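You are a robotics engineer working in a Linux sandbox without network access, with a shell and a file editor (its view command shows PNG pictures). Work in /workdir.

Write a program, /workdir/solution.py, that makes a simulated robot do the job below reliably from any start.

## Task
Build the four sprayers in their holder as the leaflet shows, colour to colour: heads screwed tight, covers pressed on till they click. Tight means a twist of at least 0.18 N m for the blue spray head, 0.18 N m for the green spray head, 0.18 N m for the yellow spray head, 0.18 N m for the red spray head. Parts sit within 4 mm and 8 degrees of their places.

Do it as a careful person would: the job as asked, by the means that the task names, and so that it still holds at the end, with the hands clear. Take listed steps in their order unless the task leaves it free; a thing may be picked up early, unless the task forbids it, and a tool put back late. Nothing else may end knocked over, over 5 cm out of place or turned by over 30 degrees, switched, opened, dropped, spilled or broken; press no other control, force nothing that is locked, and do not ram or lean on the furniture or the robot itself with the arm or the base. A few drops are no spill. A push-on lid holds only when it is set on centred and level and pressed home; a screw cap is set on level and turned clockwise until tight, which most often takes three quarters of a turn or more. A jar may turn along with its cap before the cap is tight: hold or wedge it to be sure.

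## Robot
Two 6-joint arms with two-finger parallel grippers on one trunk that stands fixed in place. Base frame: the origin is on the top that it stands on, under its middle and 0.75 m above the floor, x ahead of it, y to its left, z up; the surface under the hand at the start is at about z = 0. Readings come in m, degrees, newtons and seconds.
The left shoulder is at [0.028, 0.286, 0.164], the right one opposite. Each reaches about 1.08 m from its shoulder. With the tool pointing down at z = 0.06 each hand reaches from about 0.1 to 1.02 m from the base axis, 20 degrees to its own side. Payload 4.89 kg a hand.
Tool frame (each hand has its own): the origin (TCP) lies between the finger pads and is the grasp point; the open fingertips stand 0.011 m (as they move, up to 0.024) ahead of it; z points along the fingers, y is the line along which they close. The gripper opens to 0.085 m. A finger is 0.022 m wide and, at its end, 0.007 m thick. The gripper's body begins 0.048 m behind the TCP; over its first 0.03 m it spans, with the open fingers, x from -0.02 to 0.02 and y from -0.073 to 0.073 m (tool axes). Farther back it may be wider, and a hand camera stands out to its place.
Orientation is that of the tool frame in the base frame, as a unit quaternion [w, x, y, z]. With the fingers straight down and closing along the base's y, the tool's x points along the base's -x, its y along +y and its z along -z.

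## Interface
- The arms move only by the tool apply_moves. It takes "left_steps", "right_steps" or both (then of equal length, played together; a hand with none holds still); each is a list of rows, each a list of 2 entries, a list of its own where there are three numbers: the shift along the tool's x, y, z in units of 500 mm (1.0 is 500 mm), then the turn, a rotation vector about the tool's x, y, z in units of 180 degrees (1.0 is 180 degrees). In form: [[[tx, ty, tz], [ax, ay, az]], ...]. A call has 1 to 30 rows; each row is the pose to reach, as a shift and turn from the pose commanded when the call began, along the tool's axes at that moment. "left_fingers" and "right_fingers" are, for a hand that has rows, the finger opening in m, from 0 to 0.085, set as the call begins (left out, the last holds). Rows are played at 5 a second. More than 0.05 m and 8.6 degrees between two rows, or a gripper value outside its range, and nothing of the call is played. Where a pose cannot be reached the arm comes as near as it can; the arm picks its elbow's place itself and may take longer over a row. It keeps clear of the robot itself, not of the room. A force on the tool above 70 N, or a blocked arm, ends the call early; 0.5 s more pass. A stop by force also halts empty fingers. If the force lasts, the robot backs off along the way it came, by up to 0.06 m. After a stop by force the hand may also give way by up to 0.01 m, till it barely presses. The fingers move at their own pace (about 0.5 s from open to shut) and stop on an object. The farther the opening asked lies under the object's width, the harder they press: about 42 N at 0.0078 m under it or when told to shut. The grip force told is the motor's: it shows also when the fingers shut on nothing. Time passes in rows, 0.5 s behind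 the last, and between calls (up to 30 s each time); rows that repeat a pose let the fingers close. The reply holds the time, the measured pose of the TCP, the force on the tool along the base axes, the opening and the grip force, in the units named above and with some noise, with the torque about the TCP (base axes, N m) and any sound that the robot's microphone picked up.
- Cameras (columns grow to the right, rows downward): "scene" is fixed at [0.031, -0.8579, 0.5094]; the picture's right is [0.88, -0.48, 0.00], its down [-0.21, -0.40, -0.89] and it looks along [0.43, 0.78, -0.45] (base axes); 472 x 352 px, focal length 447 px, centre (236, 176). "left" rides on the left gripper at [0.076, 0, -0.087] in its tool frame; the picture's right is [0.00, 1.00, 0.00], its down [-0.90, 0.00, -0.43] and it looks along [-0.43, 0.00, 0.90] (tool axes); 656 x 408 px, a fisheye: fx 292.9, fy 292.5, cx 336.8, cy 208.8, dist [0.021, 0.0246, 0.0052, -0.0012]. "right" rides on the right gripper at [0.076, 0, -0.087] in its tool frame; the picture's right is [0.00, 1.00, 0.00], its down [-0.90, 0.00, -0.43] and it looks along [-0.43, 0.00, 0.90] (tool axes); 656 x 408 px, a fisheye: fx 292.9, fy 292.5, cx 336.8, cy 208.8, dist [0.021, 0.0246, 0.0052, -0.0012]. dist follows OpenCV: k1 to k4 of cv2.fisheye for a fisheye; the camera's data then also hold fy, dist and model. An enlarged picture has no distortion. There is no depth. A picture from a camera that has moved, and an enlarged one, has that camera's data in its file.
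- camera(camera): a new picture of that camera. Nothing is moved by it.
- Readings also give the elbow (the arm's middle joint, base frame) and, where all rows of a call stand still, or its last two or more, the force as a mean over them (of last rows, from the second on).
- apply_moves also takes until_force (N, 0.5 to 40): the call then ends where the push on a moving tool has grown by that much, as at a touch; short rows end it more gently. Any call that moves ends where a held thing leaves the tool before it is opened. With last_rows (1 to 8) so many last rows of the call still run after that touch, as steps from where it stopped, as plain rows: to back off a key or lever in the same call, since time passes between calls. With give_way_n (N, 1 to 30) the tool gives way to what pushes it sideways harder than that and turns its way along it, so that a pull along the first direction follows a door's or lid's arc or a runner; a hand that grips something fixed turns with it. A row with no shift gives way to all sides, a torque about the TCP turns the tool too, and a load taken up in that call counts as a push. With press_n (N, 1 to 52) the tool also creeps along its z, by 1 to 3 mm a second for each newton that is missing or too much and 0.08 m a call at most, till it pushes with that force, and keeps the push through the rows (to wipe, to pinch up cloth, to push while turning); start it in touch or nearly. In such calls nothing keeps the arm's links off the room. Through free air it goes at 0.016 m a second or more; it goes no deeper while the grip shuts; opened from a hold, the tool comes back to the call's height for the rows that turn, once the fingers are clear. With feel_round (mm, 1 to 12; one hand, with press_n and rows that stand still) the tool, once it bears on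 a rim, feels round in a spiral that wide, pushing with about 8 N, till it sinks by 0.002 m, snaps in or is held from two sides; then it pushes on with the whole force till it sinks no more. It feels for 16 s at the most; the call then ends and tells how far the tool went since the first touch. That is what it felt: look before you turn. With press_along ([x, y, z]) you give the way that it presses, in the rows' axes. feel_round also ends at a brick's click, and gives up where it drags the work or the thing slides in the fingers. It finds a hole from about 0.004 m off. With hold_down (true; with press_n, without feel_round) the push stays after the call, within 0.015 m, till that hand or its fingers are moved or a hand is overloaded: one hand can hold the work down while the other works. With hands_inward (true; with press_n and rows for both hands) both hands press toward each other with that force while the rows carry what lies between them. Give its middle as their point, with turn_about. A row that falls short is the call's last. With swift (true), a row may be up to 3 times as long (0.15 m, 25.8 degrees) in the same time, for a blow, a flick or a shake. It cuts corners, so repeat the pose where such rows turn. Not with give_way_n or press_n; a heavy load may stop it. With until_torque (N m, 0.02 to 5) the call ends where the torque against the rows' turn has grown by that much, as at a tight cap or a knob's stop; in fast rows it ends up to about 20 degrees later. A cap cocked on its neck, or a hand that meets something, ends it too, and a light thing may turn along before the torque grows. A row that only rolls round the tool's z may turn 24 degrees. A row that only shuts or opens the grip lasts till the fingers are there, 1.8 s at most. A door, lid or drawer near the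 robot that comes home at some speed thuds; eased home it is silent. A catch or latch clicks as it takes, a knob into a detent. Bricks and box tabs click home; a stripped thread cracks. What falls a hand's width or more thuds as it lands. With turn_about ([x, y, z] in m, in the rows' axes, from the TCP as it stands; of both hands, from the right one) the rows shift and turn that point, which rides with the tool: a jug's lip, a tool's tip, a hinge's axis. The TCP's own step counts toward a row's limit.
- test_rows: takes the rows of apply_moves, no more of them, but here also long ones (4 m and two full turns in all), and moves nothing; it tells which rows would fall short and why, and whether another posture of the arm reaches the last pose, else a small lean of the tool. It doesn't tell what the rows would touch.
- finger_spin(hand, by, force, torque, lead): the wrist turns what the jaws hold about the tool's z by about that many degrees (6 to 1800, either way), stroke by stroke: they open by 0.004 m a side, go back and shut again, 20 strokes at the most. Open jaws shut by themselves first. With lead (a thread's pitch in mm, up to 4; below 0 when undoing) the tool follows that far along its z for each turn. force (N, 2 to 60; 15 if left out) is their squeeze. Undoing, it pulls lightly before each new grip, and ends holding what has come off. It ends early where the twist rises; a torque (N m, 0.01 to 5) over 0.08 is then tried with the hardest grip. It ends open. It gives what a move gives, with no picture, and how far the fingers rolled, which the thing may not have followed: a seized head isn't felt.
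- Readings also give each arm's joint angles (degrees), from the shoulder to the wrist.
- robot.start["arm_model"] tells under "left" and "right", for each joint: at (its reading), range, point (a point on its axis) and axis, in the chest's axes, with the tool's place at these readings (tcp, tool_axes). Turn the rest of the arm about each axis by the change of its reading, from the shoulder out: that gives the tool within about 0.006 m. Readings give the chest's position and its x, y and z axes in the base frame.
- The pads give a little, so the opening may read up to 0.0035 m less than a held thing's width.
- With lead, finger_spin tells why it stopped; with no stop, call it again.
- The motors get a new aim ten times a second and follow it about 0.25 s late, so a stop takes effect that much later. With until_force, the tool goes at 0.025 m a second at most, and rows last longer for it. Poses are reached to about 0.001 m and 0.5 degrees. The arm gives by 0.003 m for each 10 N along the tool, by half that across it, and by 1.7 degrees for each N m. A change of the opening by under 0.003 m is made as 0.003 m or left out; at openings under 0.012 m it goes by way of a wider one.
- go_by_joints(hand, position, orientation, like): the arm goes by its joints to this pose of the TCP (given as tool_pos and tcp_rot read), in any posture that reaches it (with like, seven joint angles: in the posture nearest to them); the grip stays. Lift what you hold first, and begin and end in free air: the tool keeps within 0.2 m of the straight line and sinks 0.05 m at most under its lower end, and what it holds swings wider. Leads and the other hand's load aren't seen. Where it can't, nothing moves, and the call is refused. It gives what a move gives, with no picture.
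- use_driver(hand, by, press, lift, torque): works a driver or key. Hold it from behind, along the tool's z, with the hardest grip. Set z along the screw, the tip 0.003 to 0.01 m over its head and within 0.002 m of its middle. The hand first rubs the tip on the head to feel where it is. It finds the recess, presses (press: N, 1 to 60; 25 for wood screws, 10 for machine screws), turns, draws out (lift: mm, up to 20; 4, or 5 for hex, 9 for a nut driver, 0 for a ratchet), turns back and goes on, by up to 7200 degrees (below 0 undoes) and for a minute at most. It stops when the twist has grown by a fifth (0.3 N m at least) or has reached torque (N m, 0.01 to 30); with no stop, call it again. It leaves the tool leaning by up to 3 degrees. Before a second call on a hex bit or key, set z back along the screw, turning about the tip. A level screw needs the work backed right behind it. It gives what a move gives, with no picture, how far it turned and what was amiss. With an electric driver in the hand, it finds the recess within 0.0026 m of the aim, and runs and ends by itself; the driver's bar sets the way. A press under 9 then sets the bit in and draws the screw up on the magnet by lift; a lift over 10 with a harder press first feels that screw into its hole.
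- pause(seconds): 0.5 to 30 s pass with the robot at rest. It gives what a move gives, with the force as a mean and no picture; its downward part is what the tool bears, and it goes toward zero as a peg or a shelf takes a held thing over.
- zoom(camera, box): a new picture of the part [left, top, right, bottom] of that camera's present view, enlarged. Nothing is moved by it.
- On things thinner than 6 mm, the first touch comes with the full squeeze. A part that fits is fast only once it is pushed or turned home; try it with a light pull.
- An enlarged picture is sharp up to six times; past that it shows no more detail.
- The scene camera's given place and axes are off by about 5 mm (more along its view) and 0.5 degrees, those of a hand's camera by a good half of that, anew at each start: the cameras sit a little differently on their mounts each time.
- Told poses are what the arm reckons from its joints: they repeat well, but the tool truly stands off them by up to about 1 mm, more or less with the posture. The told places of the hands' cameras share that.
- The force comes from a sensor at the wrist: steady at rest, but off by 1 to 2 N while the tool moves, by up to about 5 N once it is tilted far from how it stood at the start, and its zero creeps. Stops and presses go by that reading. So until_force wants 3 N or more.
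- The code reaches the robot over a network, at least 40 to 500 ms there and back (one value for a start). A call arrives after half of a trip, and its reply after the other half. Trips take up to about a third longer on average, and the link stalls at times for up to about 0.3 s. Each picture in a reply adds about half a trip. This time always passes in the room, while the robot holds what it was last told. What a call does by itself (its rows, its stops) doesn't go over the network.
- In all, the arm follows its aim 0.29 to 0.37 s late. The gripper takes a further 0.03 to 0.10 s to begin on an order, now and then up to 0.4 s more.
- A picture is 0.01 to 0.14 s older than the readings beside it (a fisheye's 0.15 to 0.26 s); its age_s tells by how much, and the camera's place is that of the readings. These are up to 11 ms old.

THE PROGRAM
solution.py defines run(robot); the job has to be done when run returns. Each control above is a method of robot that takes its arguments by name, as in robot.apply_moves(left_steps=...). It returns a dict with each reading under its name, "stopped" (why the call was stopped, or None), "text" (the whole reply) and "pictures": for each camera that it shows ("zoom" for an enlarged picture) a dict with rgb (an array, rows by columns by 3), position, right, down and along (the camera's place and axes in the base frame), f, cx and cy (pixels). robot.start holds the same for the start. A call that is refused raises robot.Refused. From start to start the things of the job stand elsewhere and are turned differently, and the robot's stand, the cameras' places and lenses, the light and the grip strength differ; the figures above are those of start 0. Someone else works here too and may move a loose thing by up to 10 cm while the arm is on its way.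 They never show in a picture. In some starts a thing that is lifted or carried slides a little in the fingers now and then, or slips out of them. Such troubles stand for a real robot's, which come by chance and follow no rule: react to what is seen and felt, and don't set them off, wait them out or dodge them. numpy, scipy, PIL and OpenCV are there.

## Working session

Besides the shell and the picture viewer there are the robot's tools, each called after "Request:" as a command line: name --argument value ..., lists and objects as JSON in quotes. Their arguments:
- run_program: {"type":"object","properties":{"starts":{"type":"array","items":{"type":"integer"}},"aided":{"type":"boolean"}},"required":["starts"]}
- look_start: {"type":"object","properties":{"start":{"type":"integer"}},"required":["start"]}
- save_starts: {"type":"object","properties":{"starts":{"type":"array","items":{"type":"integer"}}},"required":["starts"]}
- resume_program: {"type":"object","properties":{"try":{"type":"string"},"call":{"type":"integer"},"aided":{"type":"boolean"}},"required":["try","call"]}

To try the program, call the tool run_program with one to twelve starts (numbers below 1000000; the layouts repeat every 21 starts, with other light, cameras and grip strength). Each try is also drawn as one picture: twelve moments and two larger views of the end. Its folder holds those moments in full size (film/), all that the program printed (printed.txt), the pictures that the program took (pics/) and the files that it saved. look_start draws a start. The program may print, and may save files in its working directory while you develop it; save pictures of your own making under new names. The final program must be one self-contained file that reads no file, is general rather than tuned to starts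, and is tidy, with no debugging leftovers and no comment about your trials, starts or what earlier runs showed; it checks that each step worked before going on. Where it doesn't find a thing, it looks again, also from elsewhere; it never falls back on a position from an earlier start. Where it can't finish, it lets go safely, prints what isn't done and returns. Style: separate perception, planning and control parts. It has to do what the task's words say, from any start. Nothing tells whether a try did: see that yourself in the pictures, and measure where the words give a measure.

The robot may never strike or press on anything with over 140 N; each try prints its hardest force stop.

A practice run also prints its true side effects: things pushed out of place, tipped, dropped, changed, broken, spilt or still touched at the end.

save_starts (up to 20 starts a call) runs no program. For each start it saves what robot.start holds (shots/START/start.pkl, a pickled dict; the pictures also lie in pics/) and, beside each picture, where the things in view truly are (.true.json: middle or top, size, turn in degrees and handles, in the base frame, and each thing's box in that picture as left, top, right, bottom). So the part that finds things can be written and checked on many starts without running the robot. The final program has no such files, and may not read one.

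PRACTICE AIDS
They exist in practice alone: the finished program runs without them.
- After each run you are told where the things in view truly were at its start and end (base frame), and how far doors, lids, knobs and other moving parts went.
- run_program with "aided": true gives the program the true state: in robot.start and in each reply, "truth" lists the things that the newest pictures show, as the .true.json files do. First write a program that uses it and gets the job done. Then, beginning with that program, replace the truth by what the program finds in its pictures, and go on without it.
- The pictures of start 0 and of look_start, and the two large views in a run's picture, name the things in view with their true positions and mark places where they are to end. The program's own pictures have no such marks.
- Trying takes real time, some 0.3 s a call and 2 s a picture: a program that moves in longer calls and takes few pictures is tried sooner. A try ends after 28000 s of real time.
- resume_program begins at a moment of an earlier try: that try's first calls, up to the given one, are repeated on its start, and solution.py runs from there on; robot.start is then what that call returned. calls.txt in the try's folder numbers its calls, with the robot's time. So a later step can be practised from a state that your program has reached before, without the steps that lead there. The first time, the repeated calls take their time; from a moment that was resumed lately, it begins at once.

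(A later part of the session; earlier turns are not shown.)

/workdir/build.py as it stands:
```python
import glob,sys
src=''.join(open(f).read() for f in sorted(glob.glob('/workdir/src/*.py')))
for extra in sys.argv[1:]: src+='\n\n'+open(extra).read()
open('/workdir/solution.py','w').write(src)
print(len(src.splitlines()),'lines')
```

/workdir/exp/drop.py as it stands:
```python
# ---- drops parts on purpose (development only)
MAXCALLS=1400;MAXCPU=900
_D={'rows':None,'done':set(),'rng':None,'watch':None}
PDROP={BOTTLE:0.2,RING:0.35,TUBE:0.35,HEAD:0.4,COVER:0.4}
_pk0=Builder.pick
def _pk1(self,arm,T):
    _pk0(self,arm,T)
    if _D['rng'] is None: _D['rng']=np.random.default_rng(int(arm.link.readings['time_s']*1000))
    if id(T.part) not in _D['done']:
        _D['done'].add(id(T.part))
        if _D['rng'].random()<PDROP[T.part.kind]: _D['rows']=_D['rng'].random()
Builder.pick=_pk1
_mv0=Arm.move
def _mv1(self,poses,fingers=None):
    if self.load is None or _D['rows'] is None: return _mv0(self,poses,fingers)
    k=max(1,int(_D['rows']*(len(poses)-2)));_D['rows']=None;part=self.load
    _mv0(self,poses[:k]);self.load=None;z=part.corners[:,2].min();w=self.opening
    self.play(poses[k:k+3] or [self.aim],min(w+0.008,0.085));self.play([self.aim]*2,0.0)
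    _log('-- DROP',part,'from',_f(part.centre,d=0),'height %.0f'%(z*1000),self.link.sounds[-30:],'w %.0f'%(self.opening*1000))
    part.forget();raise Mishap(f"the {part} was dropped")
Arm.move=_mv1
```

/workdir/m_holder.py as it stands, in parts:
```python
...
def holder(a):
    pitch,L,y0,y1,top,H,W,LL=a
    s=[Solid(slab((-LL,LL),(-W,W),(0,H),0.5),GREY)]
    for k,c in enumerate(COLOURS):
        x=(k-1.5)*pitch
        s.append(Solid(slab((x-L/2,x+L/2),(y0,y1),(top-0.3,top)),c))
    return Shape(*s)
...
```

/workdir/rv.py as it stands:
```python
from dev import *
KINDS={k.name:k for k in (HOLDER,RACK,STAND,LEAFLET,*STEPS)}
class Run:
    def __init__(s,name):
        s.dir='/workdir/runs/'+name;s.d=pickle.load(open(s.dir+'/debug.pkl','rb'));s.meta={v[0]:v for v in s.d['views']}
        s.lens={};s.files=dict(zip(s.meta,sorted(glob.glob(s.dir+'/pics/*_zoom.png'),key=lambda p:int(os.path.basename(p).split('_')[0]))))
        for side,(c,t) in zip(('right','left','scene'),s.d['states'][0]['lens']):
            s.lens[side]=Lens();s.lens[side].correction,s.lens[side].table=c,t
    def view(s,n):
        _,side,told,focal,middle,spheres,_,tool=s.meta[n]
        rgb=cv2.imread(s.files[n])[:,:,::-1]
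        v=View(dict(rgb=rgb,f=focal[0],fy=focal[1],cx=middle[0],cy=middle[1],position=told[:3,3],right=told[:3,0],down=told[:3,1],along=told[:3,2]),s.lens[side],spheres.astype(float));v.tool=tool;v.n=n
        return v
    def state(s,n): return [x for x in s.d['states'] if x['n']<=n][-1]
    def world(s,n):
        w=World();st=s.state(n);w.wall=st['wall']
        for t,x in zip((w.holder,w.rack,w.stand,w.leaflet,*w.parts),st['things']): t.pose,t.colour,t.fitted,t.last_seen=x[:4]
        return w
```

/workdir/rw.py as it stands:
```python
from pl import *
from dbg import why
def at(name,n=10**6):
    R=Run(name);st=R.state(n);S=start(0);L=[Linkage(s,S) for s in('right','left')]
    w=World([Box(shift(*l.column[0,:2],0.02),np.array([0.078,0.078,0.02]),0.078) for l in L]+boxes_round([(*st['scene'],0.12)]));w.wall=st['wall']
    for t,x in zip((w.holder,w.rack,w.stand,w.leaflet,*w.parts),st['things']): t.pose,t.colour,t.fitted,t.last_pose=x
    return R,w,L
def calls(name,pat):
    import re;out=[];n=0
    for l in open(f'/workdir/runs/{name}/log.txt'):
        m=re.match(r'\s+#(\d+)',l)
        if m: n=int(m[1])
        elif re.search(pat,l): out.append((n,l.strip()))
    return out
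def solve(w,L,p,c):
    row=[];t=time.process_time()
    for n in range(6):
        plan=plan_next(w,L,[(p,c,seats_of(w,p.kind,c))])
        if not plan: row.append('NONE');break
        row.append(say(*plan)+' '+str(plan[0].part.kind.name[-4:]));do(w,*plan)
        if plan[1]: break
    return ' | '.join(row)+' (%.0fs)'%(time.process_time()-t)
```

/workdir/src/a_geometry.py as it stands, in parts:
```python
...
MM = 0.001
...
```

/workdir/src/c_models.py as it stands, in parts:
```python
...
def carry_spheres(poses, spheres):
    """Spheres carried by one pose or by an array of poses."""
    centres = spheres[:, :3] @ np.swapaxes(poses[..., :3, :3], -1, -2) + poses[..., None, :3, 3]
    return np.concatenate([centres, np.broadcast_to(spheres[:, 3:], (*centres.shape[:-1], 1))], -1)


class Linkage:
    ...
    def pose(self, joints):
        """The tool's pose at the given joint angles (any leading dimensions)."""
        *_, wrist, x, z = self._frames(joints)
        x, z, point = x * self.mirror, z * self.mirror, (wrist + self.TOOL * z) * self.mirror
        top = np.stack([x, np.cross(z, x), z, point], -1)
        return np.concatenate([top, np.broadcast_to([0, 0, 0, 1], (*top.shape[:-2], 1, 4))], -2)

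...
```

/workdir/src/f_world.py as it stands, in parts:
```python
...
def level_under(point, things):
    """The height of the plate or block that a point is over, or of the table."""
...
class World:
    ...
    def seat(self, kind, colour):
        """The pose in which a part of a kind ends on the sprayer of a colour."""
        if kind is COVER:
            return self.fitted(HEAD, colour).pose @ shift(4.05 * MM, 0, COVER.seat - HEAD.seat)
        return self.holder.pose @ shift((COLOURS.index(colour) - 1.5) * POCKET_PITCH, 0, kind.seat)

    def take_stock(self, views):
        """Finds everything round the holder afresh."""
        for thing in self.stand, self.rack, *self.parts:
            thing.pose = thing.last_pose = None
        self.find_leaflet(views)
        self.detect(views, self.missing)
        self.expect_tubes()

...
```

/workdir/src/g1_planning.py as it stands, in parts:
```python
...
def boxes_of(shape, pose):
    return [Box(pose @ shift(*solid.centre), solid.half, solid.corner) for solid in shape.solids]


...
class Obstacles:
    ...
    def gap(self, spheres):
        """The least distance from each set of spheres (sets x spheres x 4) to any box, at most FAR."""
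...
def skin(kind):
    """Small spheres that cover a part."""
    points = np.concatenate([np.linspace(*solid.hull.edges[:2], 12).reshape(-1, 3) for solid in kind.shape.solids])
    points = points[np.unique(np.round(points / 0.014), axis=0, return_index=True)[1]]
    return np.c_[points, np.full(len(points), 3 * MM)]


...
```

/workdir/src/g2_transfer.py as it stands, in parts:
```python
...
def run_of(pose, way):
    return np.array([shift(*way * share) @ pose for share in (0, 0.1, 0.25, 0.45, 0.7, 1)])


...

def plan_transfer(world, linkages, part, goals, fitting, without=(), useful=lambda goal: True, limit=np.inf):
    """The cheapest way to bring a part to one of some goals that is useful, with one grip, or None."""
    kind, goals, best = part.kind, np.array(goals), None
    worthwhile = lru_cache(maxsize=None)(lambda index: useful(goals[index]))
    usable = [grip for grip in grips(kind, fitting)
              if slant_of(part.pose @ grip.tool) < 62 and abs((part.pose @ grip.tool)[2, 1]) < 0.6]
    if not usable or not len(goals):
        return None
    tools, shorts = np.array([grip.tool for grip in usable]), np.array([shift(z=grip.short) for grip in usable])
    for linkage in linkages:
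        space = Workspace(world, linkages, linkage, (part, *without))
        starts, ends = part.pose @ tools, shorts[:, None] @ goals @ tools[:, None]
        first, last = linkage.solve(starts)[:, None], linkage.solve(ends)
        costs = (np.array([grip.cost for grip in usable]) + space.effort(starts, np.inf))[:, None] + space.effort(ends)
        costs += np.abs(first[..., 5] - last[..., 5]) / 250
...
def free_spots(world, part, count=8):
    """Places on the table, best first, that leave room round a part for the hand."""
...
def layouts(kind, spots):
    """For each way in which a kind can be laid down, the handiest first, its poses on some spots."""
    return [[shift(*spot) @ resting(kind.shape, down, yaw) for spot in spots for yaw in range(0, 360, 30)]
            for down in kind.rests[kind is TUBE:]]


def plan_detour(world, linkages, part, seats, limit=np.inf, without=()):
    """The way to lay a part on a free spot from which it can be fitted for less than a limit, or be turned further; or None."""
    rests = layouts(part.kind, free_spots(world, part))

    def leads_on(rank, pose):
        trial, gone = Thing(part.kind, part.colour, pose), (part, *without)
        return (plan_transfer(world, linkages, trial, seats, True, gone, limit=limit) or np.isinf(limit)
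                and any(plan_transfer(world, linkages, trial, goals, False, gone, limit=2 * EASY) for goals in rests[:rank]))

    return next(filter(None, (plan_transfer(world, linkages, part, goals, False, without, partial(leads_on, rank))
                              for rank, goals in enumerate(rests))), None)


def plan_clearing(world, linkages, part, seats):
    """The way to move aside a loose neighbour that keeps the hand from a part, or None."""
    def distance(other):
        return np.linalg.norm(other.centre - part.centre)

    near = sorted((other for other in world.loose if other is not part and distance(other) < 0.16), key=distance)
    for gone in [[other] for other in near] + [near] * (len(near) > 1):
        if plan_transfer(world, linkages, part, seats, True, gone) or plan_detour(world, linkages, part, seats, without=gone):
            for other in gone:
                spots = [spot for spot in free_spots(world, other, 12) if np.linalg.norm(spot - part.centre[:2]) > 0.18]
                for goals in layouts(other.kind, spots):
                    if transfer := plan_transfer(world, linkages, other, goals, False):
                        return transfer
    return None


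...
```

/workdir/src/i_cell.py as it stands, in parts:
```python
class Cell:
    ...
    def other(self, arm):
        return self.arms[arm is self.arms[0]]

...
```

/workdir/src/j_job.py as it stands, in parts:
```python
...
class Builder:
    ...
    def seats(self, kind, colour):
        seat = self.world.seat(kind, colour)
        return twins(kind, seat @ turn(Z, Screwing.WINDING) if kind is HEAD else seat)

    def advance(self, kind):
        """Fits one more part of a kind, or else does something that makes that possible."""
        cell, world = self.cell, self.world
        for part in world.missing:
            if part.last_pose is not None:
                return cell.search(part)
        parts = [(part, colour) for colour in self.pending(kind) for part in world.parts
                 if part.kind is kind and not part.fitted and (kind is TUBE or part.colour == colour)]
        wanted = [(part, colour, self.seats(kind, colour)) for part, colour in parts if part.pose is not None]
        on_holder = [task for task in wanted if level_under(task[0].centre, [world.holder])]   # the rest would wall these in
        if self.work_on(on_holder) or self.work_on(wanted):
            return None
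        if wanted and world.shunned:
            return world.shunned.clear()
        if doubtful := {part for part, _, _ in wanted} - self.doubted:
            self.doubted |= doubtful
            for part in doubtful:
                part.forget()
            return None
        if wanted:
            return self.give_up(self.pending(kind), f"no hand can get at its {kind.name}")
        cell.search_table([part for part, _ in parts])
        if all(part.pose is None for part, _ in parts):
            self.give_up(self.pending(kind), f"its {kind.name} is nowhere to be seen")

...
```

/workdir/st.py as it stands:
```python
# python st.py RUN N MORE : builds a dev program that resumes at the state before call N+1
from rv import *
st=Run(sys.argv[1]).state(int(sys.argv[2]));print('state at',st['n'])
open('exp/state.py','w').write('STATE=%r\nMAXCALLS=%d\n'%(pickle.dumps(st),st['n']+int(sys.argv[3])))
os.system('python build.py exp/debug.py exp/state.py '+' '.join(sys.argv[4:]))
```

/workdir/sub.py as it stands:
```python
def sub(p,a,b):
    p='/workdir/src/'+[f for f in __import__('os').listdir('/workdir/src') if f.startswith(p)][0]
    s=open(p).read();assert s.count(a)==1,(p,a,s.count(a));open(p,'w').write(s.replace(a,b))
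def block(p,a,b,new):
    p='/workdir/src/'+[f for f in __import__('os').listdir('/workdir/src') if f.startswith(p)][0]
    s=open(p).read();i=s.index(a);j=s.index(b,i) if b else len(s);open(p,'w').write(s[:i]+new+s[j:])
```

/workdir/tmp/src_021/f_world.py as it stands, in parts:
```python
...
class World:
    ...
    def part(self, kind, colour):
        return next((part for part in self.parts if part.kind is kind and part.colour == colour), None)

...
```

```bash
cd /workdir && cat > t.py <<'E'
from sub import *
sub('g2','''def plan_transfer(''','''def blockers(world, part, seat):
    """The loose parts that lie in a part's way onto a seat."""
    way = carry_spheres(run_of(seat, part.kind.rise * Z), skin(part.kind))
    return {other for other in world.loose if other is not part and np.linalg.norm((other.centre - seat[:3, 3])[:2]) < 0.12
            and Obstacles(boxes_of(other.kind.shape, other.pose)).gap(way).min() < 0}


def plan_transfer(''')
sub('g2','''    if not usable or not len(goals):''','''    if not usable or not len(goals) or (fitting and blockers(world, part, goals[0]).difference(without)):''')
sub('g2','''    near = sorted((other for other in world.loose if other is not part and distance(other) < 0.16), key=distance)
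''','''    near = {other for other in world.loose if other is not part and distance(other) < 0.16}
    near = sorted(near | blockers(world, part, seats[0]), key=distance)
''')
sub('g2','"""The way to move aside a loose neighbour that keeps the hand from a part, or None."""','"""The way to move aside a loose part that keeps the hand from a part or that from its seat, or None."""')
sub('j_','''if level_under(task[0].centre, [world.holder])]   # the rest would wall these in''','''if world.on_holder(task[0])]   # the rest would wall these in''')
sub('f_','''    def take_stock(''','''    def on_holder(self, part):
        """Whether a loose part has come to lie on the holder."""
        return any(corner[2] > level_under(corner, [self.holder]) - 3 * MM > 0 for corner in (part.corners + 4 * part.centre) / 5) 

    def take_stock(''')
E
python t.py; sed -i 's|for corner in (part.corners + 4 \* part.centre) / 5) $|for corner in (2 * part.corners + part.centre) / 3)|' src/f_world.py; cat > t.py <<'E'
from rw import *
R,w,L=at('054_start90',67)
print([(str(p),w.on_holder(p)) for p in w.loose if w.on_holder(p)])
for c in 'yellow','red':
    p=[p for p in w.parts if str(p)==c+' bottle'][0];print(solve(w,L,p,c))
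E
OMP_NUM_THREADS=1 python t.py 2>&1 | cut -c1-300; python st.py 052_start90 59 70
```

```text
[]
DOWN y:l 4.2 s40/50 w56+20 ttle | DOWN y:l 0.7 s0/0 w56+20 ttle | DOWN y:l 0.7 s0/0 w56+20 ttle | DOWN y:l 0.7 s0/0 w56+20 ttle | DOWN y:l 0.7 s0/0 w56+20 ttle | DOWN y:l 0.7 s0/0 w56+20 ttle (64s)
DOWN r:l 2.2 s39/0 w56+20 ttle | DOWN r:l 6.7 s30/60 w56+20 ttle | r:l 3.5 s20/20 w56+20 ttle (2s)
2685 lines
state at 58
```

Request:
resume_program --try "052_start90" --call 58 --aided true

```text
start 90: the program ran to its end; ended at 264 s after 71 calls; force stops 0; side effects: none; picture: runs/055_start90/film.png
truly, at the start (base frame, m): blue label bottle middle [0.443, -0.11, 0.073], turned -90.0 degrees; blue neck ring middle [0.229, -0.126, 0.006], turned 164.0 degrees; dip tube middle [0.267, -0.38, 0.083], turned -90.0 degrees; green label bottle middle [0.553, 0.198, 0.073], turned -87.0 degrees; green neck ring middle [0.531, -0.337, 0.006], turned 144.0 degrees; dip tube middle [0.336, -0.38, 0.083], turned -90.0 degrees; yellow label bottle middle [0.467, -0.224, 0.073], turned -117.0 degrees; yellow neck ring middle [0.169, -0.22, 0.006], turned -75.0 degrees; dip tube middle [0.403, -0.38, 0.083], turned -90.0 degrees; red label bottle middle [0.455, 0.018, 0.073], turned -108.0 degrees; red neck ring middle [0.194, -0.376, 0.006], turned -71.0 degrees; dip tube middle [0.472, -0.381, 0.083], turned -90.0 degrees; blue spray head middle [0.051, 0.097, 0.029], turned 138.0 degrees; blue pump cover middle [0.434, 0.339, 0.008], turned 143.0 degrees; green spray head middle [0.384, 0.232, 0.037], turned 109.0 degrees; green pump cover middle [0.329, 0.354, 0.008], turned 16.0 degrees
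truly, at the end (base frame, m): blue label bottle middle [0.345, 0.096, 0.079], turned -90.0 degrees; blue neck ring middle [0.199, -0.119, 0.006], turned -178.0 degrees; dip tube middle [0.267, -0.38, 0.083], turned -90.0 degrees; green label bottle middle [0.346, -0.015, 0.079], turned -90.0 degrees; green neck ring middle [0.531, -0.337, 0.006], turned 144.0 degrees; dip tube middle [0.336, -0.38, 0.083], turned -90.0 degrees; yellow label bottle middle [0.346, -0.125, 0.079], turned -90.0 degrees; yellow neck ring middle [0.169, -0.22, 0.006], turned -75.0 degrees; dip tube middle [0.403, -0.38, 0.083], turned -90.0 degrees; red label bottle middle [0.596, 0.235, 0.022], turned -30.0 degrees; red neck ring middle [0.194, -0.376, 0.006], turned -71.0 degrees; dip tube middle [0.472, -0.381, 0.083], turned -90.0 degrees; blue spray head middle [0.051, 0.097, 0.029], turned 138.0 degrees; blue pump cover middle [0.434, 0.339, 0.008], turned 143.0 degrees; green spray head middle [0.384, 0.232, 0.037], turned 109.0 degrees; green pump cover middle [0.329, 0.354, 0.008], turned 16.0 degrees
CUT
calls 129 cpu 12
```

```bash
cd /workdir && cat > t.py <<'E'
from sub import *
sub('f_','''        return any(corner[2] > level_under(corner, [self.holder]) - 3 * MM > 0 for corner in (2 * part.corners + part.centre) / 3)''','''        return any(corner[2] > level_under(corner, [self.holder]) - 3 * MM > 0 for corner in part.corners)''')
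sub('g2','''    rests = layouts(part.kind, free_spots(world, part))

''','''    if blockers(world, part, seats[0]).difference(without):
        return None
    rests = layouts(part.kind, free_spots(world, part))[:1 if part.pose[2, 2] > 0.99 else None]

''')
E
python t.py; grep -E "^--|TROUBLE" runs/055_start90/log.txt | cut -c1-170;  cat > t.py <<'E'
from rw import *
R,w,L=at('054_start90',67)
print([(str(p),w.on_holder(p)) for p in w.loose if w.on_holder(p)])
for c in 'yellow','red':
    p=[p for p in w.parts if str(p)==c+' bottle'][0];print(solve(w,L,p,c))
E
OMP_NUM_THREADS=1 python t.py 2>&1 | cut -c1-300; sed -n 70,120p sim.py
```

```text
-- searched red bottle calls 5 at [253 -132 45] tilt 116  | true [254 -133 45] tilt 116
-- searched blue neck ring calls 4 at [199 -119 5] tilt 0  | true [200 -118 6] tilt 0
-- pick green bottle [553 196 73] right cost 0.0 slant 0 w 44 open 64 release 64 to [345.3 -15.8 6.1]
-- lowered green bottle True calls 2 at [0.0 0.0 1.0] seat [0.0 0.0 0.0]
-- pick blue bottle [442 -111 73] left cost 0.1 slant 0 w 44 open 64 release 64 to [345.2 93.8 6.1]
-- lowered blue bottle True calls 2 at [0.0 0.0 1.1] seat [0.0 0.0 0.0]
-- pick red bottle [253 -134 45] left cost 2.2 slant 39 w 56 open 76 release 76 to [636.5 303.2 22.1]
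-- pick yellow bottle [466 -224 73] right cost 0.1 slant 0 w 44 open 64 release 64 to [345.3 -125.4 6.1]
-- lowered yellow bottle True calls 2 at [0.0 0.0 0.6] seat [0.0 0.0 0.0]
-- pick red bottle [600 240 22] left cost 6.4 slant 30 w 56 open 76 release 76 to [180.0 120.0 0.0]
[('red bottle', True)]
NONE (0s)
DOWN r:l 2.2 s39/0 w56+20 ttle | DOWN r:l 6.3 s30/60 w56+20 ttle | r:r 0.5 s0/0 w44+20 ttle (1s)
    except Mishap: raise
    except Trouble as t:
        f=f'tmp/snap_{ST["name"]}_{len(LOG)}.pkl';open(f,'wb').write(snap);LOG.append(f'TROUBLE {t} {f}');raise
Builder.advance=adv
def gu(s,colours,reason):
    p=[p for p in s.world.loose if reason.endswith(p.kind.name) and p.colour in(*colours,'')]
    LOG.append(f'GIVE UP {reason} '+' '.join(f'{(x.centre*1000).round()} rel {(carry(inverse(s.world.holder.pose),x.centre)*1000).round()} tilt {angle_between(x.pose[:3,2],Z):.0f}' for x in p))
    open(f'tmp/snap_{ST["name"]}_{len(LOG)}.pkl','wb').write(pickle.dumps(([(t.pose,t.colour,t.fitted,t.last_pose) for t in (s.world.holder,s.world.rack,s.world.stand,s.world.leaflet,*s.world.parts)],s.world.wall,{k:v for k,v in s.cell.link.readings.items() if k.startswith(('left','right'))},p[0].kind.name)))
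    LOG[-1]+=f' tmp/snap_{ST["name"]}_{len(LOG)}.pkl'
    for x,c in zip(p,colours): c=x.colour or c;x.pose,x.fitted,x.colour=s.world.seat(x.kind,c),True,c
Builder.give_up=gu
def make(i,seed=0,p=0):
    w,_=load(i);cell=Cell(FR());w.fixtures=cell.world.fixtures;cell.world=w;cell.unseen=[]
    ST.update(rows=0,calls=0,w=0,rng=np.random.default_rng(seed),done=set(),drop=None,true={},p=p,world=w,drops=0,name=f'{i}_{seed}');LOG.clear()
    for a in cell.arms: put(a,pointing_down(0.4,-0.25*a.linkage.mirror[1],0.42));a.aim=a.pose
    return Builder(cell)
def restore(f):
    things,wall,R,kind=pickle.load(open(f,'rb'));b=make(0);w=b.world;w.wall=wall;b.cell.link.readings.update(R)
    for t,x in zip((w.holder,w.rack,w.stand,w.leaflet,*w.parts),things): t.pose,t.colour,t.fitted,t.last_pose=x
    for a in b.cell.arms: a.aim=a.pose
    return b,KINDS[kind]
def trial(a):
    b=make(*a);t=time.process_time()
    with contextlib.redirect_stdout(io.StringIO()):
        try: b.build()
        except Exception as e: LOG.append('STOPPED '+(str(e) if isinstance(e,Trouble) else __import__('traceback').format_exc()[-600:]))
    left=sum(not p.fitted for p in b.world.parts)
    out=[f'== {a} drops {ST["drops"]} picks {sum(l.startswith("pick") for l in LOG)} rows {ST["rows"]} left {left} cpu {time.process_time()-t:.0f}']
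    for k,l in enumerate(LOG):
        if l.startswith(('TROUBLE','GIVE','STOPPED','UNREACH')): out.append('   '+(LOG[k-1]+' -> ' if l[0] in'TU' else '')+l)
    return '\n'.join(out)
if __name__=='__main__':
    p,s0,n=float(sys.argv[1]),int(sys.argv[2]),int(sys.argv[3]);LAY=sorted({*SETS,*RUNS})
    with Pool(2) as pool:
        for r in pool.imap(trial,[(LAY[s%len(LAY)],s,p) for s in range(s0,s0+n)]): print(r,flush=True)
```

```bash
cd /workdir && sed -i 's/^PDROP=.*/PDROP={BOTTLE:0.4,RING:0.35,TUBE:0.35,HEAD:0.4,COVER:0.35}/' exp/drop.py && python build.py exp/debug.py exp/drop.py
```

```text
2706 lines
```

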